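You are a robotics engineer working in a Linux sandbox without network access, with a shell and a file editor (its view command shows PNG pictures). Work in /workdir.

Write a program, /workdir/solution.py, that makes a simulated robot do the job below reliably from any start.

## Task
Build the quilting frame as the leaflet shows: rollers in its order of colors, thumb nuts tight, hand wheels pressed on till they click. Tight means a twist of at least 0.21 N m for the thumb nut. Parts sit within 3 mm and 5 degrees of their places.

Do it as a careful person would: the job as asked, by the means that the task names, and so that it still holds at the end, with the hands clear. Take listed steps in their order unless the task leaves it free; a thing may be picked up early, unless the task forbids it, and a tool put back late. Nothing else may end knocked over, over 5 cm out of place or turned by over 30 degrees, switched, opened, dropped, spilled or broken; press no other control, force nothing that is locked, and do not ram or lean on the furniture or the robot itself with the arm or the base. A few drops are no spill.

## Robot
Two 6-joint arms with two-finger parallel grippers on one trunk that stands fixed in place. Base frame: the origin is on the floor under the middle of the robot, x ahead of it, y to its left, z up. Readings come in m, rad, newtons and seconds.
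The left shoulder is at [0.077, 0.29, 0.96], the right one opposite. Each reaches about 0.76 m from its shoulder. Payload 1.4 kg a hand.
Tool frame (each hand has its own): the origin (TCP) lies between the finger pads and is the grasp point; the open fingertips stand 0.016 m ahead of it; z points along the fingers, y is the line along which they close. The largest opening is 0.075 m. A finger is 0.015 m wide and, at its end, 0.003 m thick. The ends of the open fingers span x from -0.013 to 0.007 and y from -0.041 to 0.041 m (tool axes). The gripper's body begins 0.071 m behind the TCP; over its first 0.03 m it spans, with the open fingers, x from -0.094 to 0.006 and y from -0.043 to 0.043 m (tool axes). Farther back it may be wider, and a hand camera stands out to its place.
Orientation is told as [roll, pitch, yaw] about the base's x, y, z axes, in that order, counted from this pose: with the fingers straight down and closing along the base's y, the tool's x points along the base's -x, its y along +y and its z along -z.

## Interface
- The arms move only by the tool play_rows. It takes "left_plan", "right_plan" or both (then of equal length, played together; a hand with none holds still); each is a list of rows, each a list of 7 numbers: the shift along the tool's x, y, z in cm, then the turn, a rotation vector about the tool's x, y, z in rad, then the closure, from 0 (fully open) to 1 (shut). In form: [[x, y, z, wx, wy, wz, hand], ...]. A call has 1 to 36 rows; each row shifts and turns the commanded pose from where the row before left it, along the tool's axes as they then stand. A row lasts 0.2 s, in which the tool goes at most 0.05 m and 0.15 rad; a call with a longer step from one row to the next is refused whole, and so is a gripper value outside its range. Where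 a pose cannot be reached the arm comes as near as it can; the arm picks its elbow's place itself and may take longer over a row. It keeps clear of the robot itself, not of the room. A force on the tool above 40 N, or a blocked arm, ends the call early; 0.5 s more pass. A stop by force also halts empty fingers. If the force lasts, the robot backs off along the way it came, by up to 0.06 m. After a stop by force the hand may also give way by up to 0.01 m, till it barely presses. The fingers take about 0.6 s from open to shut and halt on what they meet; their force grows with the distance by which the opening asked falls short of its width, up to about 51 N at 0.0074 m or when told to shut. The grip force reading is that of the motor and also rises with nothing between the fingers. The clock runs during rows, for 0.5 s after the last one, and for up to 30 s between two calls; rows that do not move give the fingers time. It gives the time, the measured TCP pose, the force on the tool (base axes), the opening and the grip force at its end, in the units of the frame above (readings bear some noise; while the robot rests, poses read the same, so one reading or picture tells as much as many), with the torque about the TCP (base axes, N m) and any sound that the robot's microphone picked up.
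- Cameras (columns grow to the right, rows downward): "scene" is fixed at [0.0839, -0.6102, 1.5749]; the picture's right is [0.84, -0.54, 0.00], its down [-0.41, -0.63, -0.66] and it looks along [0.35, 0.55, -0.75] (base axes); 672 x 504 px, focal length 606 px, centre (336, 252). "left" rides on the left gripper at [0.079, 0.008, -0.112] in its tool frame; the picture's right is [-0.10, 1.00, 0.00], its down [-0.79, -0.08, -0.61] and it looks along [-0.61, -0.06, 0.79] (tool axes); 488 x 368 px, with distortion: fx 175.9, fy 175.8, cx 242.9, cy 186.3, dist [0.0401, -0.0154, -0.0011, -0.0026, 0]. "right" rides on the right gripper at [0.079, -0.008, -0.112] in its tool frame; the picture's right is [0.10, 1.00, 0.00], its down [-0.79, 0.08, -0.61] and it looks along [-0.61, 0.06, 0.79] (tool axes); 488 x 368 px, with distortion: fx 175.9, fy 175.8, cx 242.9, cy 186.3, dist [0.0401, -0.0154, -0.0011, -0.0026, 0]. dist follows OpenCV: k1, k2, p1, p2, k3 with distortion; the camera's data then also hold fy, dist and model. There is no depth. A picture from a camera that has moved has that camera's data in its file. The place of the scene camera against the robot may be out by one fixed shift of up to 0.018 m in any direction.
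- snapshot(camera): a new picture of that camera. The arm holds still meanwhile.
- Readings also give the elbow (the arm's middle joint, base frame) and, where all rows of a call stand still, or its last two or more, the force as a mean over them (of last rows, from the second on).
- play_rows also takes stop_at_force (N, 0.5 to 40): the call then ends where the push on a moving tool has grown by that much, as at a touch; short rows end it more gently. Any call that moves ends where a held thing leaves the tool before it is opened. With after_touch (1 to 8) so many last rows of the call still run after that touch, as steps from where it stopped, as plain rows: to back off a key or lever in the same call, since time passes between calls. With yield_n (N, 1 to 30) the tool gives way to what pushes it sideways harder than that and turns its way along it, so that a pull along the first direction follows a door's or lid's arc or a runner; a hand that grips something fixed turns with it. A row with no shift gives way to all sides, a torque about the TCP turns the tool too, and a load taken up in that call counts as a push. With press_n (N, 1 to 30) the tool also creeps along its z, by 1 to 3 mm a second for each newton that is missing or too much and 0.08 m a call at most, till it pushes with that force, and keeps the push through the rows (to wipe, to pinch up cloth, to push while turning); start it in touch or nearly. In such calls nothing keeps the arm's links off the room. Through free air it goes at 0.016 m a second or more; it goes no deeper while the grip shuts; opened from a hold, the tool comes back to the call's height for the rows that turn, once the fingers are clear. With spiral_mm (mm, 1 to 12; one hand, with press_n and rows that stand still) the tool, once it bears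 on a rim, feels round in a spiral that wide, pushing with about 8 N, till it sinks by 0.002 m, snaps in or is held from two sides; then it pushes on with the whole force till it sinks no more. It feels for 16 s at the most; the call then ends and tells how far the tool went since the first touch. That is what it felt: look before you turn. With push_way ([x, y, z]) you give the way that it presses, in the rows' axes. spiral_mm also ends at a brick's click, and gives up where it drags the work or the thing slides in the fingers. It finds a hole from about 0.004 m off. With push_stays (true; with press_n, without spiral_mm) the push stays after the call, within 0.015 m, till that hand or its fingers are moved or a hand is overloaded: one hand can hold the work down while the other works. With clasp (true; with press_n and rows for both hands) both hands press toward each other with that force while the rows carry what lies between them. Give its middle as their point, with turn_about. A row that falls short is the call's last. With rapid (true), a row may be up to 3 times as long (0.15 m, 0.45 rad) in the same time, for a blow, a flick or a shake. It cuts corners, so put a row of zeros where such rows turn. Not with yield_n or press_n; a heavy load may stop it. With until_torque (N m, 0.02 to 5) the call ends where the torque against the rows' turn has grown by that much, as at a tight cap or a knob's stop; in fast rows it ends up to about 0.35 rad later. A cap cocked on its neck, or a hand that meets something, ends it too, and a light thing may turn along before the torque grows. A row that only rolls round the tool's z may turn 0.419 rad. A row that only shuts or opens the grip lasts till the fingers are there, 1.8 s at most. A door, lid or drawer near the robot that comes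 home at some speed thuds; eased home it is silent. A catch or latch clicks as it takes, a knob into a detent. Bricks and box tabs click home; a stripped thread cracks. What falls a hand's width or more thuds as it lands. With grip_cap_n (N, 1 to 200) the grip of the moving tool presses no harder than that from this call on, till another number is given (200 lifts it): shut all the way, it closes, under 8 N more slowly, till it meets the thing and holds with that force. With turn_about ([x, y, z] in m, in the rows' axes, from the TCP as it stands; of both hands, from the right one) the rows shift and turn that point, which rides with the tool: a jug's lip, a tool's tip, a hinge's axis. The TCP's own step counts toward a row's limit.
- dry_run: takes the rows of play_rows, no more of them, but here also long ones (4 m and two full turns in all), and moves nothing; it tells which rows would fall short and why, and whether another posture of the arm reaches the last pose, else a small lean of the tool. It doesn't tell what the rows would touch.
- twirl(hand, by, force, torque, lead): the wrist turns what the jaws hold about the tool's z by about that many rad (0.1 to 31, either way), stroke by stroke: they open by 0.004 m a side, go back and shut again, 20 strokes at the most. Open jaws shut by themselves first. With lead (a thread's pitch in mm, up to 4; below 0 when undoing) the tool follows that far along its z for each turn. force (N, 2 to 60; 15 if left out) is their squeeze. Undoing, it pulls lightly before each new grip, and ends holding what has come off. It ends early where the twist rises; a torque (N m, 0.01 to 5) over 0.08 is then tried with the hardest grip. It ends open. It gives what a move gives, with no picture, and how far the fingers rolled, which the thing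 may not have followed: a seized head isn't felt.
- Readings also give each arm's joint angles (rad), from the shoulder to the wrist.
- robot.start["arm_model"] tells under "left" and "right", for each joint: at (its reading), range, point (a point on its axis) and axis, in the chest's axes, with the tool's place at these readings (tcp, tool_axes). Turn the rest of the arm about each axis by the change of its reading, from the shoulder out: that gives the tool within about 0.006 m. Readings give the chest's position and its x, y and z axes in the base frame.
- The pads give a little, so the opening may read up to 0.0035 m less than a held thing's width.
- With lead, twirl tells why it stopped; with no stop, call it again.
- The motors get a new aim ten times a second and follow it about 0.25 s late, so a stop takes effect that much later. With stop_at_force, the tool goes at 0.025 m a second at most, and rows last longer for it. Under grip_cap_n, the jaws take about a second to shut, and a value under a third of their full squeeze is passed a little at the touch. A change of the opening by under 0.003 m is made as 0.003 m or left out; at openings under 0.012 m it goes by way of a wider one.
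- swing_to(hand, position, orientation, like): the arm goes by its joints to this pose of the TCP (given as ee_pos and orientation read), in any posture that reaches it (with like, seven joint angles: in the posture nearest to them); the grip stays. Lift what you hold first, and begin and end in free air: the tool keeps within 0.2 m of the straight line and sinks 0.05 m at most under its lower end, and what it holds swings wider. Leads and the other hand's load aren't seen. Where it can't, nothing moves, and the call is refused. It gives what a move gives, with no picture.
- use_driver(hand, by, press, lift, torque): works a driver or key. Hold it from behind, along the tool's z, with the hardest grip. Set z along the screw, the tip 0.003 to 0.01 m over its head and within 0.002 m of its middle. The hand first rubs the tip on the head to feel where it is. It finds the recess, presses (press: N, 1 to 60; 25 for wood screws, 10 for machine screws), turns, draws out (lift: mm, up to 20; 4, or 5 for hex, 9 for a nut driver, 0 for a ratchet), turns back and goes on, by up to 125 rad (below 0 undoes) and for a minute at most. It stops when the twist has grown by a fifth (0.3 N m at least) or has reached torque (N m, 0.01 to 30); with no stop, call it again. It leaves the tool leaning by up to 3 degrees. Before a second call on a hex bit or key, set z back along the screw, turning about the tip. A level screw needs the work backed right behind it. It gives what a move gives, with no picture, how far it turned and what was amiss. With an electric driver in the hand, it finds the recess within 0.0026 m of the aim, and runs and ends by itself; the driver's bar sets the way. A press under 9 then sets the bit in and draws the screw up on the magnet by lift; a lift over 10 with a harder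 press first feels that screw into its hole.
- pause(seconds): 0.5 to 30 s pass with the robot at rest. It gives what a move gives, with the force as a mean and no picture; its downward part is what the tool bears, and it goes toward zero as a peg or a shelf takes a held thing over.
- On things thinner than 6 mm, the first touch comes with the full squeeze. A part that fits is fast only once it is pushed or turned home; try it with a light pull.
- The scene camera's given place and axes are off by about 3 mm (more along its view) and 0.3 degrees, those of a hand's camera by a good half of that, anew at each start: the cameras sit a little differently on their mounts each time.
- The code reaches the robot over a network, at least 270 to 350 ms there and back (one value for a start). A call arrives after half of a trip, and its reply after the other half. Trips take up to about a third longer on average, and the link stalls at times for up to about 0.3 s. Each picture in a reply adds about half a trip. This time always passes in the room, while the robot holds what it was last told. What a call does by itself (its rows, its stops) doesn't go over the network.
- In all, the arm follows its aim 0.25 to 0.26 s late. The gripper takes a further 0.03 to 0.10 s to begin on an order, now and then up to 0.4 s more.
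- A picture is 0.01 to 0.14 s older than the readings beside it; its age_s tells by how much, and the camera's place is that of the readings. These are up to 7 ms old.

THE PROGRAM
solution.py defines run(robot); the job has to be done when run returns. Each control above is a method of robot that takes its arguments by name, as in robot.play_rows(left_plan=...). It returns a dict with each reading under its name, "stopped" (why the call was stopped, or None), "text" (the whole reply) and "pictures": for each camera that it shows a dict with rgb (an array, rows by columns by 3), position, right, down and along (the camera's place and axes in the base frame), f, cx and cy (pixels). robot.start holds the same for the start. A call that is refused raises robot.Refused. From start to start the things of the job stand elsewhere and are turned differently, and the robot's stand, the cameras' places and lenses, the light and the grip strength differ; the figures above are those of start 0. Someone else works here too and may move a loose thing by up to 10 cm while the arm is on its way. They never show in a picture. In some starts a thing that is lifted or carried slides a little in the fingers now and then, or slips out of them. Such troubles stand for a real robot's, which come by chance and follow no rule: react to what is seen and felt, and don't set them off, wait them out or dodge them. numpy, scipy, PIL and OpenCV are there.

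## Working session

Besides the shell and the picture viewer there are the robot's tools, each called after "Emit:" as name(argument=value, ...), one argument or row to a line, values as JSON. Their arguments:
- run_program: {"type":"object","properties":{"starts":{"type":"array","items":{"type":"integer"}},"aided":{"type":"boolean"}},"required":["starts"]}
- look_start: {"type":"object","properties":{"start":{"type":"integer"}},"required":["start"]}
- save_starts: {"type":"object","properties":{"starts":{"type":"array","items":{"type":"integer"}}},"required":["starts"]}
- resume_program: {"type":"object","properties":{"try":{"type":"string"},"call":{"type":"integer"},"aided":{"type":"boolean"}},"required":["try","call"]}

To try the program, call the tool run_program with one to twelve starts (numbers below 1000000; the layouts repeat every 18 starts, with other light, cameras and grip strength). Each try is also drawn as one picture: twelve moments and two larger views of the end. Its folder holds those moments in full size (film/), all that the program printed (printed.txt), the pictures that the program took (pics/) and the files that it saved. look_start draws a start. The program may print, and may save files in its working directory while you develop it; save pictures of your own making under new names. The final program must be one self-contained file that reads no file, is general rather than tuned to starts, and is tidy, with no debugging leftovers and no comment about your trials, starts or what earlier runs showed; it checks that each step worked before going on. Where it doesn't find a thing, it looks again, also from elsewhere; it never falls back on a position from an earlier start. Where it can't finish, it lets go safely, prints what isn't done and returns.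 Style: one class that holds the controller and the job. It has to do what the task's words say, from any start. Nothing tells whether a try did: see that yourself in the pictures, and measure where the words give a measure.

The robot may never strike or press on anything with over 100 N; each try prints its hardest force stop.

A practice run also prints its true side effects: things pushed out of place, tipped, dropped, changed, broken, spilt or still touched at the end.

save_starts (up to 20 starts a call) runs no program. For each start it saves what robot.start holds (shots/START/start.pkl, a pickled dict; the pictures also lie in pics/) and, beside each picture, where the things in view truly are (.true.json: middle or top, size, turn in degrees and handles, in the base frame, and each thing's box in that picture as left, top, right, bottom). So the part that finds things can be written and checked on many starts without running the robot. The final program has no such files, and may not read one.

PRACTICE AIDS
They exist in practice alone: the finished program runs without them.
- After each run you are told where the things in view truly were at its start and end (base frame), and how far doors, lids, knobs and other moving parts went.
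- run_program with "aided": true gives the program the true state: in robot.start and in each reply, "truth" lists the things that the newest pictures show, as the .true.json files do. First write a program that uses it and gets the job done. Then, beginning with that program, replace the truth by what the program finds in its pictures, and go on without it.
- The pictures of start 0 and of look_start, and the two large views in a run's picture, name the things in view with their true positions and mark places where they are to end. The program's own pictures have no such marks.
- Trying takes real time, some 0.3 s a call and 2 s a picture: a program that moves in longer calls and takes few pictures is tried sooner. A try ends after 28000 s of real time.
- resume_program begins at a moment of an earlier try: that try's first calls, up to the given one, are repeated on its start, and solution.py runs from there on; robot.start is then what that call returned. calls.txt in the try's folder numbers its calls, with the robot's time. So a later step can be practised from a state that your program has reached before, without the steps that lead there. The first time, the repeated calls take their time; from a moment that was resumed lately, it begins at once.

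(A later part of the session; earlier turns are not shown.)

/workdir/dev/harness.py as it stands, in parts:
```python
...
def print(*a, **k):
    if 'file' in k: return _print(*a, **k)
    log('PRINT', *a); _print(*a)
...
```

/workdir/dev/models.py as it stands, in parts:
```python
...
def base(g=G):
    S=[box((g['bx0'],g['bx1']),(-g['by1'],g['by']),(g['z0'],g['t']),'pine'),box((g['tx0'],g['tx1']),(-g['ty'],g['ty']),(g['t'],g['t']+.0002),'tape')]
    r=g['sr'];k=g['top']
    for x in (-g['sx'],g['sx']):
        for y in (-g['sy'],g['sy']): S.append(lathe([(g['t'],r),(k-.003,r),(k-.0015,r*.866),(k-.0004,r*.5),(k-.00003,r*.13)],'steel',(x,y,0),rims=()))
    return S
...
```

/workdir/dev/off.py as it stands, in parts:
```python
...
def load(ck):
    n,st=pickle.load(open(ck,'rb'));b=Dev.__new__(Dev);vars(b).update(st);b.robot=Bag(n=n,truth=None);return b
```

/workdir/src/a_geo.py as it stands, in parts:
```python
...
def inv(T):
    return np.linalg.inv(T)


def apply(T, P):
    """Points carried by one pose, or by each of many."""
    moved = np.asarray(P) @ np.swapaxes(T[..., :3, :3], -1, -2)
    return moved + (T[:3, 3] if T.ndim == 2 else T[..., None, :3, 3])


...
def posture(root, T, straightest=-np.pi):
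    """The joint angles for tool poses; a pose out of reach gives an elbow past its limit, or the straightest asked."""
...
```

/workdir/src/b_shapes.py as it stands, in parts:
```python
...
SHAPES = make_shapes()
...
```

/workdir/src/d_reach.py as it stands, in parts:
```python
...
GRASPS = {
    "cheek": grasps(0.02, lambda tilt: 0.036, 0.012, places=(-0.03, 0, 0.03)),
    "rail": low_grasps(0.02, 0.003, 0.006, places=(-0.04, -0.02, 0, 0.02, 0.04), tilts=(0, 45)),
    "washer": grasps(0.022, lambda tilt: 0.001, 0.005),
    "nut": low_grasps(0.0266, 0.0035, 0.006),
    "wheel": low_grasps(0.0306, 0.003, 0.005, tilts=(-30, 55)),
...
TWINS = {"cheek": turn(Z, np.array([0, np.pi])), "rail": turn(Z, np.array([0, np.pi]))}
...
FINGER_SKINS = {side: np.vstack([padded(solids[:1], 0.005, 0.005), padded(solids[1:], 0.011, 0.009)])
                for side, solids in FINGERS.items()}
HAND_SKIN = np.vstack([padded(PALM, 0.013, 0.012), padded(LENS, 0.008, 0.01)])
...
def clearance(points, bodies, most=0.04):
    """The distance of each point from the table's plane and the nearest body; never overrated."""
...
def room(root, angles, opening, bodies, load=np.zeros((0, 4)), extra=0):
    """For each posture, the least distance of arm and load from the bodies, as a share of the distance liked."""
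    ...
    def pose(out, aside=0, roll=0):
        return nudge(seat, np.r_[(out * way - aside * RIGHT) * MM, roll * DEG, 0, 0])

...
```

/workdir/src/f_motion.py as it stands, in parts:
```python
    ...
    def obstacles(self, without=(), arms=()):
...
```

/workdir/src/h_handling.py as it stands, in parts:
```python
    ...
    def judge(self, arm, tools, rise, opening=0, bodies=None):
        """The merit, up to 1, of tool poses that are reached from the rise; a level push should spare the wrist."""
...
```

```bash
cd /workdir && cat src/c_vision.py src/e_belief.py; cat dev/harness.py dev/mk.sh dev/off.py dev/q7.py
```

```text
# ---------------------------------------------------------------- pictures

def tone(rgb):
    """Log brightness and two log color ratios; differences of it do not depend on exposure or cast."""
    r, g, b = np.moveaxis(np.log(np.asarray(rgb, np.float32) + 6), -1, 0)
    return np.stack([(r + g + b) * 0.133, (r - g) * 1.2, (r + g) / 2 - b], -1)


TONES, SCATTER = np.array([paint or np.full((2, 3), np.nan) for paint in PAINTS.values()], np.float32).swapaxes(0, 1)


def make_view(picture):
    axes = Rotation.from_matrix(np.c_[picture["right"], picture["down"], picture["along"]]).as_matrix()
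    rgb = np.asarray(picture["rgb"], np.float32)
    return Bag(T=frame(axes, picture["position"]), rgb=rgb, tone=tone(cv2.GaussianBlur(rgb, (0, 0), 0.7)),
               focal=np.array([picture["f"], picture.get("fy", picture["f"])]), size=np.array(rgb.shape[1::-1]),
               middle=np.array([picture["cx"], picture["cy"]]) - 0.5, dist=picture.get("dist", np.zeros(5)))


def distort(view, m):
    x, y = m[..., 0], m[..., 1]
    k1, k2, p1, p2, k3 = view.dist
    r = x * x + y * y
    gain = 1 + r * (k1 + r * (k2 + r * k3))
    return np.stack([x * gain + 2 * p1 * x * y + p2 * (r + 2 * x * x),
                     y * gain + 2 * p2 * x * y + p1 * (r + 2 * y * y)], -1)


def project(view, P):
    """The pixels of points; far outside the picture for points that the lens does not take in."""
    Q = apply(inv(view.T), P)
    m = Q[..., :2] / np.maximum(Q[..., 2:], 1e-6)
    outside = norm(m)[..., None] > 1.85
    return np.where(outside, -1e3, distort(view, np.where(outside, 0, m)) * view.focal + view.middle)


def rays(view, pixels):
    seen = (pixels - view.middle) / view.focal
    m = seen
    for _ in range(4):
        m = m + seen - distort(view, m)
    return unit(np.concatenate([m, np.ones_like(m[..., :1])], -1)) @ view.T[:3, :3].T


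def in_picture(view, pixels, border=4):
    return np.all((pixels > border) & (pixels < view.size - 1 - border), -1)


def cast(eye, ways, bodies):
    """For each ray the depth, body, paint and normal of the first solid it meets; bodies are (pose, solids)."""
    depth, normal = np.full(len(ways), 9.0), np.zeros((len(ways), 3))
    body, paint = np.full(len(ways), -1), np.full(len(ways), PAINT["unknown"])
    for i, (T, solids) in enumerate(bodies):
        origin, local = (eye - T[:3, 3]) @ T[:3, :3], ways @ T[:3, :3]
        for solid in solids:
            centre = solid.centre - origin
            along = local @ centre
            near = np.flatnonzero((centre @ centre - along ** 2 < solid.radius ** 2) & (along - solid.radius < depth))
            if not len(near):
                continue
            slope = local[near] @ solid.planes[:, :3].T + 1e-12
            cross = -(solid.planes[:, :3] @ origin + solid.planes[:, 3]) / slope
            entries = np.where(slope < 0, cross, -9)
            face, entry = entries.argmax(1), entries.max(1)
            hit = (entry < np.where(slope > 0, cross, 9).min(1)) & (entry > 0) & (entry < depth[near])
            near = near[hit]
            depth[near], body[near], paint[near] = entry[hit], i, solid.paint
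            normal[near] = solid.planes[face[hit], :3] @ T[:3, :3].T
    return depth, body, paint, normal


def outline(solid, eye):
    """Samples of a solid's edges and of its silhouette as seen from the eye."""
    if solid.lathe is None:
        return solid.lines
    T, profile = solid.lathe
    z, r, _, dz, dr, _, length = np.tile(profile, (2, 1)).T
    e = apply(inv(T), eye)
    cosine = (r - dr / dz * (z - e[2])) / max(np.hypot(e[0], e[1]), 1e-9)
    a = np.arctan2(e[1], e[0]) + np.repeat([1, -1], len(profile)) * np.arccos(np.clip(cosine, -1, 1))
    place = np.c_[r * np.cos(a), r * np.sin(a), z]
    way = unit(np.cross(np.c_[np.cos(a), np.sin(a), -dr / dz], place - e))
    return np.vstack([solid.lines, np.c_[apply(T, place), way @ T[:3, :3].T, length][np.abs(cosine) < 1]])


def sample_outline(view, T, solids, most):
    """A body's outline, thinned out evenly in the picture: point, normal in the picture and weight."""
    lines = np.vstack([outline(solid, apply(inv(T), view.T[:3, 3])) for solid in solids])
    P = apply(T, lines[:, :3])
    pixels = project(view, P)
    way = (project(view, P + 1e-4 * lines[:, 3:6] @ T[:3, :3].T) - pixels) / 1e-4
    length = np.minimum(norm(way) * lines[:, 6], 6) * in_picture(view, pixels)
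    pitch = max(2, length.sum() / most)
    keep = np.diff(np.floor(np.r_[0, length.cumsum()] / pitch)) > 0
    return np.c_[lines[:, :3], P, unit(way)[:, ::-1] * (1, -1), np.full(len(P), min(pitch / 3, 1.5))][keep]


def visible_edges(view, bodies, count, most=500):
    """The edge samples that the picture should show of the first bodies, with the change of tone across each."""
    samples = [sample_outline(view, T, solids, most) for T, solids in bodies[:count]]
    owner = np.repeat(np.arange(count), [len(rows) for rows in samples])
    local, P, across, weight = np.split(np.vstack(samples), [3, 6, 8], axis=1)
    probes = project(view, P) + np.array([-2.2, -0.5, 0.5, 2.2])[:, None, None] * across
    depth, body, paint, normal = (a.reshape(4, len(P), *a.shape[1:])
                                  for a in cast(view.T[:3, 3], rays(view, probes).reshape(-1, 3), bodies))

    def alike(a, b):
        smooth = (np.sum(normal[a] * normal[b], 1) > 0.5) | np.isin(paint[a], (PAINT["steel"], PAINT["unknown"]))
        return (paint[a] == paint[b]) & smooth

    far = norm(P - view.T[:3, 3])
    play = MM + 3 * far / view.focal[0]
    own = ((body[1:3] == owner) & (np.abs(depth[1:3] - far) < play)).any(0) & (depth[1:3].min(0) > far - play)
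    change = TONES[paint[2]] - TONES[paint[1]]
    change[:, 0] += 0.22 * (normal[2, :, 2].clip(0) - normal[1, :, 2].clip(0))
    weight = weight[:, 0] * np.where(alike(0, 1) & alike(2, 3), 1, 0.3) * np.where(paint[1] == paint[2], 0.4, 1)
    edges = Bag(owner=owner, local=local, across=across, change=np.nan_to_num(change), weight=weight)
    return subset(edges, own & ~alike(1, 2) & ~(paint == PAINT["robot"]).any(0))


def subset(edges, keep):
    return Bag(**{key: value[keep] for key, value in vars(edges).items()})


def profiles(image, edges, offsets):
    """The picture along each edge's normal."""
    grid = (edges.pixels[:, None] + offsets[:, None] * edges.across[:, None]).astype(np.float32)
    side = (edges.across[:, None, ::-1] * (0.7, -0.7)).astype(np.float32)
    return sum(cv2.remap(image, grid + k * side, None, cv2.INTER_CUBIC, borderMode=cv2.BORDER_REPLICATE)
               for k in (-1, 1)) / 2


def likeness(view, edges, offsets):
    """From 0 to 1: how well the picture shows each edge's change of tone at these evenly spaced offsets."""
    n = int(round(1 / (offsets[1] - offsets[0])))
    wide = profiles(view.tone, edges, offsets[0] - 1 + np.arange(len(offsets) + 2 * n) / n)
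    step = wide[:, 2 * n:] - wide[:, :-2 * n]
    size, expected = norm(step), norm(edges.change)[:, None]
    along = np.einsum("ijk,ik->ij", step, unit(edges.change)).clip(0)
    strength = np.where(expected > 0.08, along ** 3 / (size ** 2 + 1e-9), 0.7 * size)
    return strength ** 2 / (strength ** 2 + (0.3 * expected).clip(0.07, 0.25) ** 2)


def locate(view, edges, reach):
    """The offset in pixels of the nearest fitting edge from each sample, and how much to trust it."""
    offsets = np.arange(-reach - 0.5, reach + 0.51, 0.25)
    wide = profiles(view.rgb, edges, offsets[0] - 0.75 + np.arange(len(offsets) + 6) / 4)
    slope, like = norm(wide[:, 6:] - wide[:, :-6]), likeness(view, edges, offsets)
    peak = (slope[:, 1:-1] >= slope[:, :-2]) & (slope[:, 1:-1] > slope[:, 2:])
    merit = peak * (like * np.sqrt(slope) * np.exp(-(offsets / reach) ** 2))[:, 1:-1]
    i, j = np.arange(len(slope)), merit.argmax(1) + 1
    a, b, c = slope[i, j - 1], slope[i, j], slope[i, j + 1]
    offset = offsets[j] + 0.25 * np.clip(0.5 * (a - c) / np.minimum(a - 2 * b + c, -1e-6), -1, 1)
    return offset, (merit.max(1) > 0) * like[i, j] * b * b / (b * b + 100)


def place_edges(view, edges, poses):
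    """Sets the samples' pixels for these poses of their bodies, and how a twist of its body moves each."""
    P = apply(poses[edges.owner], edges.local[:, None])[:, 0]
    edges.pixels = project(view, P)
    moved = project(view, P + 1e-5 * np.eye(3)[:, None]) - edges.pixels
    push = np.sum(moved * edges.across, -1).T.clip(-0.2, 0.2) / 1e-5
    edges.lever = np.c_[push, np.cross(P, push)]


def search(view, edges, effect, rng, rounds=7, count=500):
    """The mix of modes, in standard deviations, that best lays the edges on the picture (cross-entropy search)."""
    reach = min(60, np.ceil(3 * np.sqrt(np.mean(np.sum(effect ** 2, 1))) + 2))
    offsets = np.arange(-reach, reach + 0.1, 0.5)
    like = likeness(view, edges, offsets).astype(np.float32)
    like[:, [0, -1]] = 0
    modes = effect.shape[1]
    mean, best, width = np.zeros(modes), np.zeros(modes), np.eye(modes)
    starts = np.arange(len(effect)) * len(offsets)
    for _ in range(rounds):
        blur = max(0.6, 0.6 * np.sqrt(np.average(np.sum((effect @ width) ** 2, 1), weights=edges.weight)))
        soft = cv2.GaussianBlur(like, (2 * int(3 * blur) + 1, 1), blur).ravel()
        tries = np.vstack([best, mean + rng.standard_normal((count, modes)) @ width.T])
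        cells = (2 * (tries @ effect.T + reach) + 0.5).clip(0, len(offsets) - 1).astype(int)
        merit = soft[starts + cells] @ edges.weight
        top = tries[np.argsort(0.003 * merit.max() * np.sum(tries ** 2, 1) - merit)[:count // 14]]
        best, mean = top[0], top.mean(0)
        width = np.linalg.cholesky(1.2 * np.atleast_2d(np.cov(top.T)) + 0.03 * width @ width.T)
    return mean


def plane_pixels(view, T, xs, ys):
    """The pixels of a grid in the xy plane of T."""
    grid = np.stack([*np.meshgrid(xs, ys, indexing="ij"), np.zeros((len(xs), len(ys)))], -1)
    return project(view, apply(T, grid)).astype(np.float32)


def paint_shares(view):
    """For each paint, how much each pixel looks like it; the bluest wide patch before the robot is the table."""
    pixels = plane_pixels(view, shift(0, 0, TABLE), np.arange(0.1, 0.9, 0.008), np.arange(-0.8, 0.8, 0.008))
    columns, rows = pixels[in_picture(view, pixels)].astype(int).T
    tones = view.tone[rows, columns][view.cover[rows, columns] <= TABLE + MM]
    warmth, levels = tones[:, 1] + tones[:, 2], np.arange(-0.45, 0.25, 0.01)
    counts = (np.abs(warmth - levels[:, None]) < 0.03).sum(1)
    if counts.max() < 20:
        return np.zeros((len(PAINTS),) + view.cover.shape, np.uint8)
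    level = levels[np.argmax(counts > 0.3 * counts.max())] + 0.03
    relative = view.tone - np.median(tones[np.abs(warmth - level) < 0.06], 0)
    fits = np.nan_to_num([(1 + np.sum(((relative - mean) / sigma) ** 2, -1) / 6) ** -4
                          for mean, sigma in zip(TONES, SCATTER)])
    fits[[PAINT["zinc"], PAINT["white"]]] = fits[PAINT["zinc"]] + fits[PAINT["white"]]
    return np.uint8(255 * fits / (fits.sum(0) - fits[PAINT["zinc"]] + 0.02))


def plan_view(views, paint, planes, xs, ys):
    """A map of how much the paint shows in all of the planes at once, and how well each cell is seen."""
    total, weights = np.zeros((2, len(xs), len(ys)), np.float32)
    for view in views:
        share, weight = 1, 1 / norm(view.T[:3, 3] - apply(planes[0], (xs.mean(), ys.mean(), 0))) * view.focal[0] / 500
        for T in planes:
            pixels = plane_pixels(view, T, xs, ys)
            cover = cv2.remap(view.cover, pixels, None, cv2.INTER_NEAREST, borderValue=9)
            weight = weight * (cover <= T[2, 3] + MM / 4 + T[2, 0] * xs[:, None] + T[2, 1] * ys)
            share = np.minimum(share, cv2.remap(view.shares[paint], pixels, None, cv2.INTER_LINEAR) / np.float32(255))
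        total, weights = total + weight * share, weights + weight
    return (total / (weights + 1e-6)).astype(np.float32), weights


def stencil(corners, cell):
    """A kernel that gives the mean inside the corners' outline less the mean of a band around it."""
    half = int(np.abs(corners[:, :2]).max() / cell) + 6
    inside = np.zeros((2 * half + 1,) * 2, np.uint8)
    polygon = cv2.convexHull(np.rint((corners[:, 1::-1] / cell + half) * 16).astype(np.int32))
    cv2.fillConvexPoly(inside, polygon, 1, shift=4)
    band = cv2.dilate(inside, cv2.getStructuringElement(cv2.MORPH_ELLIPSE, (9, 9))) - inside
    return (inside / inside.sum() - 0.7 * band / band.sum()).astype(np.float32)


# ---------------------------------------------------------------- the builder

SLACK = spread(0.7, 0.15)
RESTING = np.array([1, 1, 0.02, 0.02, 0.02, 1])


class Trouble(Exception):
    """A step did not work out."""


class Builder:
    def __init__(self, robot):
        self.robot = robot
        self.reply = robot.start
        self.rng = np.random.default_rng(0)
        self.cov = np.zeros((0, 0))
        self.nodes, self.things = [], []
        self.table = self.base = self.home = None
        self.stages, self.heard = [], ""
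        self.scene = self.add_node(make_view(robot.start["pictures"]["scene"]).T, None, spread(11, 0.3))
        self.arms = {name: self.add_arm(name) for name in ARMS}
        self.untaught = self.remember()

    # ------------------------------------------------------------ what is believed to be where

    def add_node(self, T, parent, sigma, **more):
        """A pose that the filter estimates, given in the frame of its parent."""
        n = len(self.cov)
        self.cov = np.pad(self.cov, (0, 6))
        self.cov[n:, n:] = np.diag(sigma ** 2)
        self.nodes.append(Bag(T=T, parent=parent, at=slice(n, n + 6), arm=None))
        vars(self.nodes[-1]).update(more)
        return self.nodes[-1]

    def add_arm(self, name):
        """The chain from an arm's foot to its camera; the joints' node holds their offsets in place of a pose."""
        arm = Bag(name=name, foot=shift(*self.reply["chest position"]) @ SHOULDER[name], play=np.zeros(6), held=None)
        reading = self.reading(arm)
        arm.angles = arm.seen_at = posture(arm.foot, reading)
        arm.command, arm.bias, arm.trips, arm.opening, arm.closure = reading, np.zeros(6), 0, STROKE, 0.0
        arm.way_out = None
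        arm.mount = inv(reading) @ make_view(self.reply["pictures"][name]).T
        arm.root = self.add_node(arm.foot, None, spread((9, 5, 5), 0.8))
        arm.joints = self.add_node(np.zeros(6), arm.root, np.array([0.7, 1, 0.7, 2.6, 1.5, 1.2]) * DEG, arm=arm)
        arm.tool = self.add_node(np.eye(4), arm.joints, SLACK)
        arm.lens = self.add_node(arm.mount, arm.tool, spread((1.6, 1.3, 2), 0.2))
        return arm

    def add_thing(self, kind, T, sigma):
        self.things.append(self.add_node(T, None, sigma, kind=kind, lost=True, seat=None))
        return self.things[-1]

    def all_of(self, *kinds):
        return [thing for thing in self.things if thing.kind in kinds]

    def present(self):
        return [thing for thing in self.things if not thing.lost]

    def reading(self, arm):
< truncated lines 293-317 >
... if node.arm:
            return links(self.pose(node.parent), node.arm.angles + self.bend(node.arm, node.arm.angles))[-1]
        return self.pose(node.parent) @ node.T

    def loosen(self, node, sigma, axes=np.eye(3)):
        """Adds doubt to a pose, along axes that are given in its parent's frame."""
        root = np.kron(np.eye(2), axes) * sigma
        self.cov[node.at, node.at] += root @ root.T

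    def attach(self, node, parent, sigma, T=None):
        """Hands a thing to a new parent, where it is or at the world pose T, and forgets how well that was known."""
        node.T = inv(self.pose(parent)) @ (self.pose(node) if T is None else T)
        node.parent = parent
        self.cov[node.at] = self.cov[:, node.at] = 0
        self.loosen(node, sigma)

    def correct(self, before, change):
        for node, T in zip(self.nodes, before):
            node.T = T + change[node.at] if node.arm else nudge(T, change[node.at])

    def remember(self):
        return [node.T for node in self.nodes], self.cov.copy()

    def restore(self, poses, cov):
        self.correct(poses, np.zeros(len(cov)))
        self.cov = cov

    def forget_slack(self, arm):
        """The arm's local error fades as it moves away from where the last picture measured it."""
        kept = np.exp(-norm(arm.angles - arm.seen_at) / 0.5)
        arm.tool.T = nudge(np.eye(4), kept * gap(arm.tool.T, np.eye(4)))
        self.cov[arm.tool.at] *= kept
        self.cov[:, arm.tool.at] *= kept
        self.loosen(arm.tool, SLACK * np.sqrt(1.3 - kept ** 2))
        arm.seen_at = arm.angles

    def robot_bodies(self, camera):
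        bodies = []
        for arm in self.arms.values():
            T = self.pose(arm.tool)
            bodies += [(T, PALM)] + [(T @ shift(0, side * arm.opening / 2, 0), FINGERS[side]) for side in FINGERS]
            if camera is not arm.lens:
                joints = links(arm.root.T, arm.angles + arm.joints.T)
                bodies += [(T, LENS)] + [(joints[i], solids) for i, solids in LIMBS.items()]
        return bodies

    def edges_in(self, view, camera, things):
        view.T = self.pose(camera)
        others = [thing for thing in self.things if not thing.lost and not any(thing is t for t in things)]
        bodies = [(self.pose(thing), SHAPES[thing.kind]) for thing in things + others]
        return visible_edges(view, bodies + self.robot_bodies(camera) + [(self.table.T, self.table.backdrop)], len(things))

    def linearize(self, view, camera, things, edges):
        """Places the edges; returns the twist against the camera that the state gives each thing."""
        view.T, moved = self.chain(camera)
        poses, effects = zip(*map(self.chain, things))
        place_edges(view, edges, np.array(poses))
        return np.vstack([effect - moved for effect in effects])

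    def fit(self, view, camera, things, least):
        """Lays the things' outlines on the picture and, if they match well enough, takes the result in."""
        before, change = [node.T for node in self.nodes], np.zeros(len(self.cov))
        edges = self.edges_in(view, camera, things)
        for thing in things:
            thing.shown = thing.match = thing.ends = 0
        for scale in (1, 0.3, 0, 0, 0):
            if edges.weight.sum() < 4:
                self.correct(before, 0 * change)
                return False
            effect = self.linearize(view, camera, things, edges)
            lever = np.zeros((len(edges.owner), len(things), 6))
            lever[np.arange(len(lever)), edges.owner] = edges.lever
            lever = lever.reshape(len(lever), -1)
            link = self.cov @ effect.T
            prior = effect @ link
            if scale:
                sizes, modes = np.linalg.eig(prior @ (lever.T * edges.weight) @ lever / edges.weight.sum())
                order = [i for i in np.argsort(-sizes.real)[:7] if sizes[i].real * scale ** 2 > 0.25]
                if not order or sizes[order[0]].real * scale ** 2 < 0.8:
                    continue
                pull = (lever.T * edges.weight) @ lever @ modes[:, order].real
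                moves = scale * link @ pull / np.sqrt(np.sum(pull * (prior @ pull), 0))
                change = change + moves @ search(view, edges, lever @ effect @ moves, self.rng)
                self.correct(before, change)
                edges = self.edges_in(view, camera, things)
                continue
            offset, trust = locate(view, edges, 2)
            aim, rest = offset + lever @ effect @ change, offset
            for width in (1, 0.5, 0.4):
                weight = edges.weight * trust / (1 + (rest / width) ** 2) ** 2 / 0.6 ** 2
                info = (lever.T * weight) @ lever
                gain = link @ np.linalg.inv(np.eye(len(info)) + info @ prior)
                change = gain @ (lever.T * weight) @ aim
                rest = aim - lever @ effect @ change
            self.correct(before, change)
        good = edges.weight * np.minimum(2 * trust, 1) / (1 + (rest / 0.8) ** 4)
        for i, thing in enumerate(things):
            thing.shown = edges.weight[edges.owner == i].sum()
            thing.match = good[edges.owner == i].sum() / max(thing.shown, 1e-9)
            ends = (edges.owner == i) & (np.abs(edges.local[:, 0]) > 0.107)
            thing.ends = np.sum(good[ends] - 0.5 * edges.weight[ends])
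        getattr(view, 'edges', []).append((edges, rest))  # DEV
        if good.sum() < least * edges.weight.sum():
            self.correct(before, 0 * change)
            return False
        self.cov = self.cov - gain @ info @ link.T
        self.cov = (self.cov + self.cov.T) / 2
        return True

    def doubt(self, thing):
        """How far off, roughly, the ends of a thing may be against its parent."""
        return np.sqrt(np.diag(self.cov)[thing.at] @ np.repeat([1, SIZES[thing.kind] ** 2], 3))

    def absorb(self, view, camera, least=0.35):
        """Fits the well-known things together, which settles the camera, and then each doubtful one."""
        view.edges = []  # DEV
        things = sorted((thing for thing in self.things if not thing.lost), key=lambda thing: -SIZES[thing.kind])
        sure = [thing for thing in things if self.doubt(thing) < 3 * MM]
        for thing in sure:
            self.loosen(thing, spread(0.06, 0.02) * RESTING)
        doubtful = [thing for thing in things if not any(thing is t for t in sure)]
        view.settled = bool(sure) and self.fit(view, camera, sure, least)
        for thing in doubtful:
            view.settled |= self.fit(view, camera, [thing], 0.45)
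        view.T = self.pose(camera)


# ================= dev harness
import pickle, time, json, os
np.set_printoptions(precision=3, suppress=True, linewidth=200, legacy="1.25")
U = np.array([1e3]*3+[180/np.pi]*3)
LOG = open('log.txt', 'w')
def log(*a): print(*a, file=LOG, flush=True)
KIND = {'frame base':'base','side cheek':'cheek','cap rail':'rail','washer':'washer','hand wheel':'wheel','thumb nut':'nut'}
def true_pose(t):
    k = KIND.get(t['name'], t['name'].split()[0]); c = t['centre']
    T = shift(c[0], c[1], t['foot_top_z'][0]) @ turn(Z, (t['yaw']+90)*DEG)
    if k in COLORS: T = shift(*c) @ turn(Z, (t['yaw']+90)*DEG) @ shift(.0065, 0, 0)
    return k, T
class Proxy:
    def __init__(s, r, n=0): s.r = r; s.n = n; s.start = r.start; s.Refused = r.Refused; s.truth = r.start.get('truth'); s.rec = []
    def __getattr__(s, name):
        f = getattr(s.r, name)
        def call(**kw):
            s.n += 1; r = f(**kw)
            if r.get('truth'): s.truth = r['truth']
            s.rec.append((s.n, name, kw, {k: v for k, v in r.items() if k != 'pictures'}))
            extra = {k: v for k, v in r.items() if 'sound' in k or 'heard' in k}
            if r.get('stopped') or extra: log('   !!', s.n, name, r.get('stopped'), extra)
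            return r
        return call
class Dev(Builder):
    save_views = True
    def __getstate__(s): return {k: v for k, v in vars(s).items() if k not in ('robot',)}
    def say(s, *a): log(f'[{s.robot.n} t={s.reply.get("t",0):.0f} w={time.time()-T0:.0f}]', *a)
    def checkpoint(s, name):
        s.say('CHECKPOINT', name); st = s.__getstate__(); st.pop('views', 0); st['reply'] = {k: v for k, v in s.reply.items() if k != 'pictures'}
        pickle.dump((s.robot.n, st), open(f'ck_{name}.pkl', 'wb'))
    def note(s, r):
        super().note(r)
        if s.robot.rec: s.robot.rec[-1][3]['plant'] = {n: (posture(a.foot, a.command), a.angles, levers(a.foot, a.angles, s.reading(a)[:3,3], np.array(r[n+'_ft_force']), np.array(r[n+'_wrist_torque']))) for n, a in s.arms.items()}
    def find_again(s, t):
        s.checkpoint('lost%d' % s.robot.n); super().find_again(t); s.say('FIND', t.kind, 'lost' if t.lost else (t.T[:3,3], t.T[2,:3]), ['%.2f/%.2f' % (o.match, o.merit) for o in s.offers[:4]]); s.compare(t)
    def slide_frame(s, T):
        s.say('SLIDE', (T[:2,3], round(heading(T)/DEG)), sorted([round(m, 2) for m, _ in getattr(s, 'options', [])])[-1:]); super().slide_frame(T); s.compare(s.base)
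    def set_down(s, arm, T): s.say('SETDOWN', T[:3,3]); super().set_down(arm, T)
    def plan_strokes(s, seat, bodies=None):
        p = super().plan_strokes(seat, bodies)
        if not bodies: return p
        s.say('STROKES', p.arm.name, 'span %.0f tilt %.0f' % ((p.begin-p.end)/DEG, np.arccos(-p.grasp[2,2])/DEG)); return p
    def stroke(s, nut, plan, drag):
        s.compare(s.base); return super().stroke(nut, plan, drag)
    def feel_in(s, arm, way):
        super().feel_in(arm, way); s.say('FEEL', (inv(s.pose(s.base)) @ s.pose(arm.held))[:3,3]*1e3, [v for k, v in s.reply.items() if 'first touch' in k])
    def install(s, f):
        super().install(f); s.checkpoint('k%d' % sum(g.done for st in s.stages for g in st))
    def survey(s):
        super().survey(); s.say('lost', [t.kind for t in s.things if t.lost]); s.checkpoint('survey')
    def put(s, f):
        s.say('PUT', f.kind, f.seat[:3,3]); super().put(f); s.say('SEATED', f.kind, 'out %.1f match %.2f shown %.0f' % (s.seated[0]*1e3, *s.seated[1:])); s.compare(f.thing)
    def snap(s, arm=None):
        v = super().snap(arm); v.n = s.robot.n; v.truth = s.robot.truth; return v
    def absorb(s, view, camera, *a):
        A = s.pose(camera); held = [(a.held, a.held.T) for a in s.arms.values() if a.held]
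        super().absorb(view, camera, *a)
        s.say('look', view.n, view.arm.name if view.arm else 'scene', 'jump', gap(view.T, A)*U, ' '.join('%s%.0f/%.0f' % (t.kind[:2], t.match*10, t.shown) for t in s.things if not t.lost and t.shown > 3),
              *['held moved %s' % (gap(t.T, T)*U) for t, T in held])
        if s.save_views:
            k = 2; im = cv2.resize(view.rgb[..., ::-1].astype(np.uint8), None, fx=k, fy=k, interpolation=cv2.INTER_CUBIC)
            for e, r in view.edges:
                for p, x in zip((e.pixels+.5)*k-.5, np.abs(r)):
                    if abs(p).max() < 5000: cv2.circle(im, tuple(np.rint(p*8).astype(int)), 6, (0,255,0) if x < .5 else (0,255,255) if x < 1 else (0,0,255), -1, cv2.LINE_AA, 3)
            cv2.imwrite(f'o{view.n:04d}.jpg', im[::-1, ::-1] if view.arm else im, [1, 88])
    def steer(s, arm, T, **o):
        r = super().steer(arm, T, **o)
        s.say('  steer', arm.name[0], 'err', (gap(s.pose(arm.tool), T)*U).round(1), 'F', s.reply[arm.name+'_ft_force'], 'z %.1f' % ((s.pose(arm.tool)[2,3]-TABLE)*1e3))
        return r
    def take(s, thing, plan):
        s.say('TAKE', thing.kind, s.pose(thing)[:3,3], plan.arm.name, 'merit %.2f' % plan.merit, plan.grasp[:3,3]*1e3, 'tilt %.0f' % (np.arccos(-plan.grasp[2,2])/DEG))
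        super().take(thing, plan); s.compare(thing)
    def release(s, arm, *a):
        t = arm.held; s.compare(t); super().release(arm, *a)
    def set_jaws(s, openings, **o):
        super().set_jaws(openings, **o)
        s.say('  jaws', [(a.name[0], round(w, 4), a.opening, s.reply[a.name+'_gripper_force']) for a, w in openings])
    def compare(s, thing):
        c = [true_pose(t) + (t,) for t in s.robot.truth or []]; c = [x for x in c if x[0] == thing.kind]
        if c:
            P = s.pose(thing); _, T, t = min(c, key=lambda x: norm(x[1][:3,3]-P[:3,3]))
            s.say('  truth', thing.kind, 'belief-true', ((P[:3,3]-T[:3,3])*1e3).round(1), 'yaw %.1f' % (heading(P)/DEG), *[v for k, v in t.items() if k not in ('box','size','name')])
T0 = time.time()
_print = print
def print(*a, **k):
    if 'file' in k: return _print(*a, **k)
    log('PRINT', *a); _print(*a)
def begin(robot, ck=None):
    if ck:
        n, st = pickle.load(open(ck, 'rb')); b = Dev.__new__(Dev); vars(b).update(st); b.robot = Proxy(robot, n)
        for a in b.arms.values(): vars(a).setdefault('trips', 5); vars(a).setdefault('way_out', None); vars(b).setdefault('heard', '')
        vars(b.table).setdefault('backdrop', [box((b.table.near, b.table.near + 0.5), both(1), (-0.03, 0), 'table'), b.table.fence[-1]]); b.stages = list(b.stages)
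        return b
    return Dev(Proxy(robot))
def run(robot):
    import traceback
    def miss(f):
        st = pickle.load(open(f, 'rb'))[1]; s = robot.start
        if 'left_ee_pos' in s: return sum(norm(np.subtract(s[n + '_ee_pos'], st['reply'][n + '_ee_pos'])) for n in ARMS)
        return min([norm((links(a.foot, a.angles)[-1] @ a.mount)[:3, 3] - s['pictures'][n]['position']) for n, a in st['arms'].items() if n in s['pictures']] + [0.002])
    ck = min(CK, key=miss) if CK else None; log('CK', ck)
    b = begin(robot, ck)
    try: script(b)
    except Exception: log(traceback.format_exc()); print(traceback.format_exc()[-500:])
    finally: pickle.dump(b.robot.rec, open('rec.pkl', 'wb'))
#!/bin/bash
# mk.sh script.py [checkpoint ...]  -> solution.py (dev build); the checkpoint is picked by the robot's time
cd /workdir; cat src/[a-y]_*.py dev/harness.py $1 > solution.py; shift
python3 - "$@" <<P
import pickle,numpy,sys
cks={}
for f in sys.argv[1:]:
    n,st=pickle.load(open(f,'rb')); print(f,'call',n); cks['/workdir/'+f]=(st['reply']['t'],list(st['reply']['left_ee_pos']))
open('solution.py','a').write('CK=%r\n'%cks)
P
python3 -m py_compile solution.py
import os,sys,glob
os.chdir('/workdir/v')
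src=''.join(open(f).read() for f in sorted(glob.glob('/workdir/src/[a-y]_*.py')))+open('/workdir/dev/harness.py').read()
exec(compile(src,'all','exec'))
os.chdir('/workdir')
def load(ck):
    n,st=pickle.load(open(ck,'rb'));b=Dev.__new__(Dev);vars(b).update(st);b.robot=Bag(n=n,truth=None);return b
exec(open('/workdir/dev/off.py').read())
for run in sys.argv[1:]:
    b=load(f'runs/{run}/ck_k8.pkl'); f=b.stages[2][3]; base=b.pose(b.base); arm=b.arms['left']
    print(run, (base@f.goal)[:3,3])
    print(' give nobody', b.rate(arm,'washer',base@f.goal,f.rise,RELEASE_GAP,None).max(1).round(2))
    print(' give       ', b.rate(arm,'washer',base@f.goal,f.rise,RELEASE_GAP,b.obstacles()).max(1).round(2))
    for t in b.loose('washer'): print(' take',t.T[:2,3], b.rate(arm,'washer',t.T,bodies=b.obstacles([t])).max(1).round(2))
```

```bash
cd /workdir && cp -r src src_ctx7 && sed -n 52,85p src/e_belief.py; python3 dev/q7.py 027_start43 027_start52; nproc; free -g
```

```text
    def all_of(self, *kinds):
        return [thing for thing in self.things if thing.kind in kinds]

    def present(self):
        return [thing for thing in self.things if not thing.lost]

    def reading(self, arm):
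        R = Rotation.from_euler("xyz", self.reply[arm.name + "_orientation"]).as_matrix()
        return frame(R, self.reply[arm.name + "_ee_pos"]) @ DOWN

    def bend(self, arm, angles):
        """What the joints truly stand at, less what they read."""
        return arm.joints.T + arm.play + droop(arm.foot, angles)

    def chain(self, node):
        """A node's pose in the world, and the twist that each entry of the filter's state gives it."""
        if node is None:
            return np.eye(4), np.zeros((6, len(self.cov)))
        above, effect = self.chain(node.parent)
        if node.arm:
            *joints, T = links(above, node.arm.angles + self.bend(node.arm, node.arm.angles))
            axes = np.array([F[:3, k] for F, k in zip(joints, JOINT_AXES)])
            effect[:, node.at] = np.c_[np.cross([F[:3, 3] for F in joints], axes), axes].T
        else:
            T, R = above @ node.T, above[:3, :3]
            effect[:, node.at] = np.block([[R, np.cross(T[:3, 3], R.T).T], [0 * R, R]])
        return T, effect

    def pose(self, node):
        if node is None:
            return np.eye(4)
        if node.arm:
            return links(self.pose(node.parent), node.arm.angles + self.bend(node.arm, node.arm.angles))[-1]
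027_start43 [ 0.579 -0.134  0.835]
 give nobody [-0.56 -0.56 -0.56 -0.56 -0.56 -0.56 -0.56 -0.56 -0.56 -0.56  0.57  1.  ]
 give        [-0.56 -0.56 -0.56 -0.56 -0.56 -0.56 -0.56 -0.56 -0.56 -0.56  0.12  0.11]
 take [0.58  0.405] [-0.32 -0.28 -0.56  0.86  1.    1.    0.9   0.82  0.76  0.71  0.69  0.68]
 take [0.634 0.409] [-0.56 -0.56 -0.56 -0.56 -0.56  0.44  0.9   0.82  0.76  0.71  0.69  0.68]
 take [0.688 0.413] [-0.56 -0.56 -0.56 -0.56 -0.56 -0.56 -0.56 -0.56  0.76  0.71  0.69  0.63]
027_start52 [ 0.575 -0.101  0.835]
 give nobody [-0.53 -0.53 -0.53 -0.53 -0.53 -0.53 -0.53 -0.53 -0.53  0.36  1.    1.  ]
 give        [-0.53 -0.53 -0.53 -0.53 -0.53 -0.53 -0.53 -0.53 -0.53  0.15  0.12  0.11]
 take [0.443 0.457] [ 0.34  0.18  0.02 -0.22  0.23  0.19 -0.07 -0.03 -0.05 -0.07 -0.29 -0.17]
 take [0.549 0.435] [-0.1   0.06  0.38  1.    1.    1.    0.88  0.8   0.63  0.72  0.66  0.45]
 take [0.496 0.446] [0.99 0.99 0.99 0.78 0.66 0.39 0.12 0.34 0.29 0.33 0.37 0.35]
2
               total        used        free      shared  buff/cache   available
Mem:               3           0           3           0           0           3
Swap:              0           0           0
```

```bash
cd /workdir && cat > dev/q8.py <<'E'
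exec(open('/workdir/dev/off.py').read())
for run in sys.argv[1:]:
    b=load(f'runs/{run}/ck_k8.pkl'); f=b.stages[2][3]; base=b.pose(b.base); arm=b.arms['left']
    T=base@f.goal
    print(run,T[:3,3],[ (g.kind,g.done) for g in b.stages[2]])
    tools=T@TWINS['washer']@GRASPS['washer'].poses[:,None]
    for i in (10,11):
        m=b.judge(arm,tools[i],f.rise); 
        for j in np.flatnonzero(m>0.3):
            for op in (0.022,0.032):
                hand=np.vstack([HAND_SKIN]+[s+(0,side*op/2,0,0) for side,s in FINGER_SKINS.items()])
                P=apply(tools[i,j],hand[:,:3]); c=clearance(P,b.obstacles()+[(T,SHAPES['washer'])]*(op>0.03))/hand[:,3]; k=c.argmin()
                print(i,j,op,'%.2f'%m[j],'%.2f'%c[k],hand[k]*1e3,apply(inv(base),P[k])*1e3, room(arm.root.T, posture(arm.root.T,tools[i,j:j+1]),op,b.obstacles()))
E
python3 dev/q8.py 027_start43
```

```text
027_start43 [ 0.579 -0.134  0.835] [('rail', True), ('rail', True), ('washer', True), ('washer', False), ('washer', False), ('washer', False)]
10 32 0.022 0.49 0.08 [ 7. 11. 16.  5.] [ 99.558 -91.143  87.424] [0.084]
10 32 0.032 0.49 0.20 [  7. -16.  16.   5.] [  82.203 -111.826   87.424] [0.199]
10 33 0.022 0.57 0.08 [  7. -11.  16.   5.] [  86.92  -109.192   87.424] [0.084]
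10 33 0.032 0.57 0.54 [  7. -16.  16.   5.] [  84.42  -113.522   87.424] [0.537]
10 34 0.022 0.34 0.08 [  7. -11.  16.   5.] [  88.609 -110.108   87.424] [0.084]
10 34 0.032 0.34 0.65 [  7.  -16.   11.6   5. ] [  83.731 -113.653   90.252] [0.65]
11 30 0.022 0.46 0.08 [ 7. 14. 16.  5.] [105.165 -93.07   87.398] [0.079]
11 30 0.032 0.46 0.08 [ 7. 16. 16.  5.] [106.897 -92.07   87.398] [0.079]
11 31 0.022 1.00 0.08 [ 7. 14. 16.  5.] [103.777 -91.063  87.398] [0.079]
11 31 0.032 1.00 0.08 [  7. -16.  16.   5.] [  80.795 -110.346   87.398] [0.079]
11 32 0.022 1.00 0.08 [ 7. 11. 16.  5.] [100.133 -91.625  87.398] [0.079]
11 32 0.032 1.00 0.29 [  7. -16.  16.   5.] [  82.777 -112.309   87.398] [0.295]
11 33 0.022 1.00 0.08 [ 7. 11. 16.  5.] [ 98.57  -90.514  87.398] [0.079]
11 33 0.032 1.00 0.58 [  7.  -16.   11.6   5. ] [  81.949 -112.095   89.922] [0.584]
11 34 0.022 1.00 0.08 [  7. -11.  16.   5.] [  89.314 -110.364   87.398] [0.079]
11 34 0.032 1.00 0.60 [  7.  -16.   11.6   5. ] [  84.217 -113.83    89.922] [0.598]
11 35 0.022 0.84 0.08 [  7. -11.  16.   5.] [  91.169 -110.847   87.398] [0.079]
11 35 0.032 0.84 0.30 [  89.244  -13.    -103.996   10.   ] [-52.437 -87.556  88.855] [0.296]
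```

```bash
cd /workdir && grep -H -E "left the tool|thud" runs/*/log.txt | cut -c1-200; echo; for r in runs/02[3-7]*; do echo $r takes $(grep -c " TAKE " $r/log.txt) $(grep PRINT $r/log.txt | cut -c7-70 | sort | uniq -c | tr -s ' ' | tr '\n' ';' | cut -c1-260); done
```

```text
runs/013_start0/log.txt:   !! 28 play_rows stopped in row 7 (right hand): the held thing left the tool; the commanded pose is now the measured one {'heard': 'thud'}
runs/013_start0/log.txt:<run_path>.Trouble: the right arm was stopped on its way: stopped in row 7 (right hand): the held thing left the tool; the commanded pose is now the measured one
runs/020_start2/log.txt:   !! 414 play_rows stopped in row 33 (right hand): the held thing left the tool; the commanded pose is now the measured one {}
runs/020_start2/log.txt:   !! 420 play_rows stopped in row 22 (right hand): the held thing left the tool; the commanded pose is now the measured one {}
runs/020_start2/log.txt:   !! 427 play_rows stopped in row 16 (right hand): the held thing left the tool; the commanded pose is now the measured one {}
runs/020_start2/log.txt:   !! 446 play_rows stopped in row 35 (right hand): the held thing left the tool; the commanded pose is now the measured one {}
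runs/020_start2/log.txt:   !! 452 play_rows stopped in row 15 (right hand): the held thing left the tool; the commanded pose is now the measured one {}
runs/020_start2/log.txt:   !! 459 play_rows stopped in row 15 (right hand): the held thing left the tool; the commanded pose is now the measured one {}
runs/024_start12/log.txt:   !! 57 play_rows stopped in row 6 (right hand): the held thing left the tool; the commanded pose is now the measured one {}
runs/024_start12/log.txt:PRINT Mishap: an arm was stopped on its way: stopped in row 6 (right hand): the held thing left the tool; the commanded pose is now the measured one.
runs/024_start13/log.txt:   !! 537 play_rows stopped in row 14 (left hand): the held thing left the tool; the commanded pose is now the measured one {}
runs/027_start37/log.txt:   !! 251 play_rows stopped in row 8 (right hand): the held thing left the tool; the commanded pose is now the measured one {}
runs/027_start37/log.txt:PRINT Mishap: an arm was stopped on its way: stopped in row 8 (right hand): the held thing left the tool; the commanded pose is now the measured one.
runs/027_start41/log.txt:   !! 88 play_rows stopped in row 13 (right hand): the held thing left the tool; the commanded pose is now the measured one {}
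runs/027_start41/log.txt:PRINT Mishap: the right hand was stopped: stopped in row 13 (right hand): the held thing left the tool; the commanded pose is now the measured one.
runs/027_start45/log.txt:   !! 149 play_rows stopped in row 4 (right hand): the held thing left the tool; the commanded pose is now the measured one {}
runs/027_start45/log.txt:PRINT Mishap: the right hand was stopped: stopped in row 4 (right hand): the held thing left the tool; the commanded pose is now the measured one.

runs/023_start1 takes 10 1 =4);b.checkpoint('k%d'%k); 1 Mishap: an arm was stopped on its way: stopped in row 27 (right ; 3 Mishap: no washer is to be found.; 2 The rail catches on its way in.; 1 The washer catches on its way in.;
runs/023_start3 takes 15 1 return action(*arguments); 1 Mishap: a nut turns without getting tight.; 1 Mishap: an arm was stopped on its way: stopped in row 24 (right ; 3 Mishap: the left arm finds no free way.; 2 Mishap: the rail does not go in.; 10 The rail catches on its way in.;
runs/023_start5 takes 12 1 return action(*arguments); 4 Mishap: the left arm finds no free way.; 1 The nut catches on its way in.; 1 The rail catches on its way in.; 2 The washer catches on its way in.;
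runs/023_start6 takes 13 1 =4);b.checkpoint('k%d'%k); 4 Mishap: no washer is to be found.; 2 Mishap: the rail is no longer in its place.; 1 Mishap: the washer has slipped from the fingers.; 2 The washer catches on its way in.;
runs/024_start0 takes 13 1 Giving up: the nut has moved.; 4 Mishap: a nut does not follow the fingers.; 3 Mishap: the nut has moved.; 1 Not done: nut, nut, nut, nut, wheel, wheel, wheel.;
runs/024_start10 takes 3 1 Giving up: the orange lies where no hand can take it.; 1 Mishap: the orange does not sit in its place.; 6 Mishap: the orange lies where no hand can take it.; 1 Not done: orange, white, blue, rail, rail, washer, washer, washe;
runs/024_start12 takes 2 1 Giving up: the cheek lies where no hand can take it.; 1 Mishap: an arm was stopped on its way: stopped in row 6 (right h; 6 Mishap: the cheek lies where no hand can take it.; 1 Not done: cheek, orange, white, blue, rail, rail, washer, washer;
runs/024_start13 takes 12 1 Giving up: a nut does not follow the fingers.; 5 Mishap: a nut does not follow the fingers.; 2 Mishap: the nut has moved.; 1 Not done: nut, nut, nut, nut, wheel, wheel, wheel.; 3 The washer catches on its way in.;
runs/024_start14 takes 13 1 Giving up: the washer lies where no hand can take it.; 1 Mishap: the fingers shut to 0.0072 m on the washer.; 1 Mishap: the washer does not go in.; 1 Mishap: the washer is no longer in its place.; 4 Mishap: the washer lies where no hand can take it.; 1 Not
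runs/024_start8 takes 14 1 Giving up: the right arm finds no free way.; 2 Mishap: a nut does not follow the fingers.; 1 Mishap: the nut has moved.; 1 Mishap: the nut is no longer in its place.; 6 Mishap: the right arm finds no free way.; 1 Not done: nut, nut, nut, wheel, wheel, wheel
runs/025_start14 takes 1
runs/026_start0 takes 25 1 Mishap: the fingers miss a nut.; 14 Mishap: the left arm finds no free way.; 1 Mishap: the nut is no longer in its place.; 1 The quilting frame is built.; 2 The wheel catches on its way in.;
runs/027_start37 takes 7 1 Giving up: the rail lies where no hand can take it.; 1 Mishap: an arm was stopped on its way: stopped in row 8 (right h; 6 Mishap: the rail lies where no hand can take it.; 1 Not done: rail, washer, washer, washer, washer, nut, nut, nut, n;
runs/027_start39 takes 8 1 Giving up: the washer lies where no hand can take it.; 7 Mishap: the washer lies where no hand can take it.; 1 Not done: washer, washer, washer, nut, nut, nut, nut, wheel, whe;
runs/027_start40 takes 9 1 Giving up: the washer lies where no hand can take it.; 7 Mishap: the washer lies where no hand can take it.; 1 Not done: washer, washer, washer, nut, nut, nut, nut, wheel, whe;
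runs/027_start41 takes 2 1 Giving up: the cheek lies where no hand can take it.; 6 Mishap: the cheek lies where no hand can take it.; 1 Mishap: the right hand was stopped: stopped in row 13 (right han; 1 Not done: cheek, orange, white, blue, rail, rail, washer, washer;
runs/027_start42 takes 9 1 Giving up: the washer lies where no hand can take it.; 7 Mishap: the washer lies where no hand can take it.; 1 Not done: washer, washer, washer, nut, nut, nut, nut, wheel, whe; 2 The rail catches on its way in.;
runs/027_start43 takes 8 1 Giving up: the washer lies where no hand can take it.; 7 Mishap: the washer lies where no hand can take it.; 1 Not done: washer, washer, washer, nut, nut, nut, nut, wheel, whe;
runs/027_start45 takes 3 1 Giving up: no cheek is to be found.; 6 Mishap: no cheek is to be found.; 1 Mishap: the cheek does not go in.; 1 Mishap: the right hand was stopped: stopped in row 4 (right hand; 1 Not done: cheek, orange, white, blue, rail, rail, washer, washer; 5 The cheek
runs/027_start51 takes 9 1 Giving up: the washer lies where no hand can take it.; 7 Mishap: the washer lies where no hand can take it.; 1 Not done: washer, washer, washer, nut, nut, nut, nut, wheel, whe;
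runs/027_start52 takes 8 1 Giving up: the washer lies where no hand can take it.; 7 Mishap: the washer lies where no hand can take it.; 1 Not done: washer, washer, washer, nut, nut, nut, nut, wheel, whe;
runs/027_start53 takes 8 1 Giving up: the washer lies where no hand can take it.; 7 Mishap: the washer lies where no hand can take it.; 1 Not done: washer, washer, washer, nut, nut, nut, nut, wheel, whe; 2 The rail catches on its way in.;
```

```bash
cd /workdir && cat dev/f.sh dev/lg.sh dev/ed.py dev/tr.py dev/ov.py; ls runs/027_start45 | head -30; cat runs/027_start45/printed.txt | head -40
```

```text
#!/bin/bash
# f.sh RUN pattern after [nth] [width]: compact log from the nth match of pattern on
n=$(grep -nE "$2" /workdir/runs/$1/log.txt | sed -n ${4:-1}p | cut -d: -f1); b=${6:-0}
sed -n "$((n-b)),$((n+$3))p" /workdir/runs/$1/log.txt | sed -E 's/ jump \[[^]]*\].*(held moved)/ \1/; s/ t=[0-9]+ w=[0-9]+//; s/ +/ /g' | cut -c1-${5:-150}
#!/bin/bash
# lg.sh RUN [from] [count]: compact log
sed -E 's/ jump \[[^]]*\].*(held moved)/ \1/; s/ t=[0-9]+ w=[0-9]+//; s/ +/ /g' /workdir/runs/$1/log.txt | grep -v 'jump' | awk -v a=${2:-0} '{n=$1; gsub(/[^0-9]/,"",n); if ($1=="!!") n=$2; if (n=="" || n+0>=a) print}' | cut -c1-${4:-210} | head -${3:-100}
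def sub(f,*pairs):
    f='/workdir/'+f;s=open(f).read()
    for a,b in pairs:
        assert s.count(a)>=1,(f,a); s=s.replace(a,b)
    open(f,'w').write(s)
def cut(f,a,b,new):
    f='/workdir/'+f;s=open(f).read();i=s.index(a);j=s.index(b,i) if b else len(s)
    open(f,'w').write(s[:i]+new+s[j:])
import sys,pickle
# tr.py RUN name n...
rec=pickle.load(open(f'/workdir/runs/{sys.argv[1]}/rec.pkl','rb'))
for n,name,kw,r in rec:
    if str(n) in sys.argv[3:]:
        for t in r.get('truth') or []:
            if any(s in t['name'] for s in sys.argv[2].split(',')): print(n,{k:v for k,v in t.items() if k not in('box',)})
import sys,cv2,glob,os,numpy as np
# ov.py DIR cols x0 y0 w h scale n... : crops of overlays ('p' prefix: raw picture); n may be RUN:n
d=sys.argv[1];cols,x,y,w,h=map(int,sys.argv[2:7]);s=float(sys.argv[7]);ims=[]
if os.path.exists('v/a.png'): os.remove('v/a.png')
for n in sys.argv[8:]:
    if ':' in n: d,n=n.split(':')
    if n[0]=='p': im=cv2.imread(f'runs/{d}/r{int(n[1:]):04d}.png');im=cv2.resize(im,None,fx=2,fy=2,interpolation=cv2.INTER_CUBIC)
    else: im=cv2.imread(f'runs/{d}/o{int(n):04d}.jpg')
    im=cv2.resize(im[y:y+h,x:x+w],(int(w*s),int(h*s)),interpolation=cv2.INTER_CUBIC);cv2.putText(im,n,(4,16),0,.55,(0,255,255),1);ims.append(im)
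while len(ims)%cols: ims.append(ims[0]*0)
cv2.imwrite('v/a.png',np.vstack([np.hstack(ims[i:i+cols]) for i in range(0,len(ims),cols)]))
calls.txt
ck_k1.pkl
ck_lost151.pkl
ck_lost186.pkl
ck_lost222.pkl
ck_lost258.pkl
ck_lost294.pkl
ck_lost330.pkl
ck_survey.pkl
film
film.png
log.txt
o0001.jpg
o0004.jpg
o0006.jpg
o0008.jpg
o0011.jpg
o0013.jpg
o0015.jpg
o0016.jpg
o0019.jpg
o0022.jpg
o0027.jpg
o0029.jpg
o0032.jpg
o0038.jpg
o0040.jpg
o0043.jpg
o0049.jpg
o0052.jpg
The cheek catches on its way in.
The cheek catches on its way in.
The cheek catches on its way in.
The cheek catches on its way in.
The cheek catches on its way in.
Mishap: the cheek does not go in.
Mishap: the right hand was stopped: stopped in row 4 (right hand): the held thing left the tool; the commanded pose is now the measured one.
Mishap: no cheek is to be found.
Mishap: no cheek is to be found.
Mishap: no cheek is to be found.
Mishap: no cheek is to be found.
Mishap: no cheek is to be found.
Mishap: no cheek is to be found.
Giving up: no cheek is to be found.
Not done: cheek, orange, white, blue, rail, rail, washer, washer, washer, washer, nut, nut, nut, nut, wheel, wheel, wheel.
```

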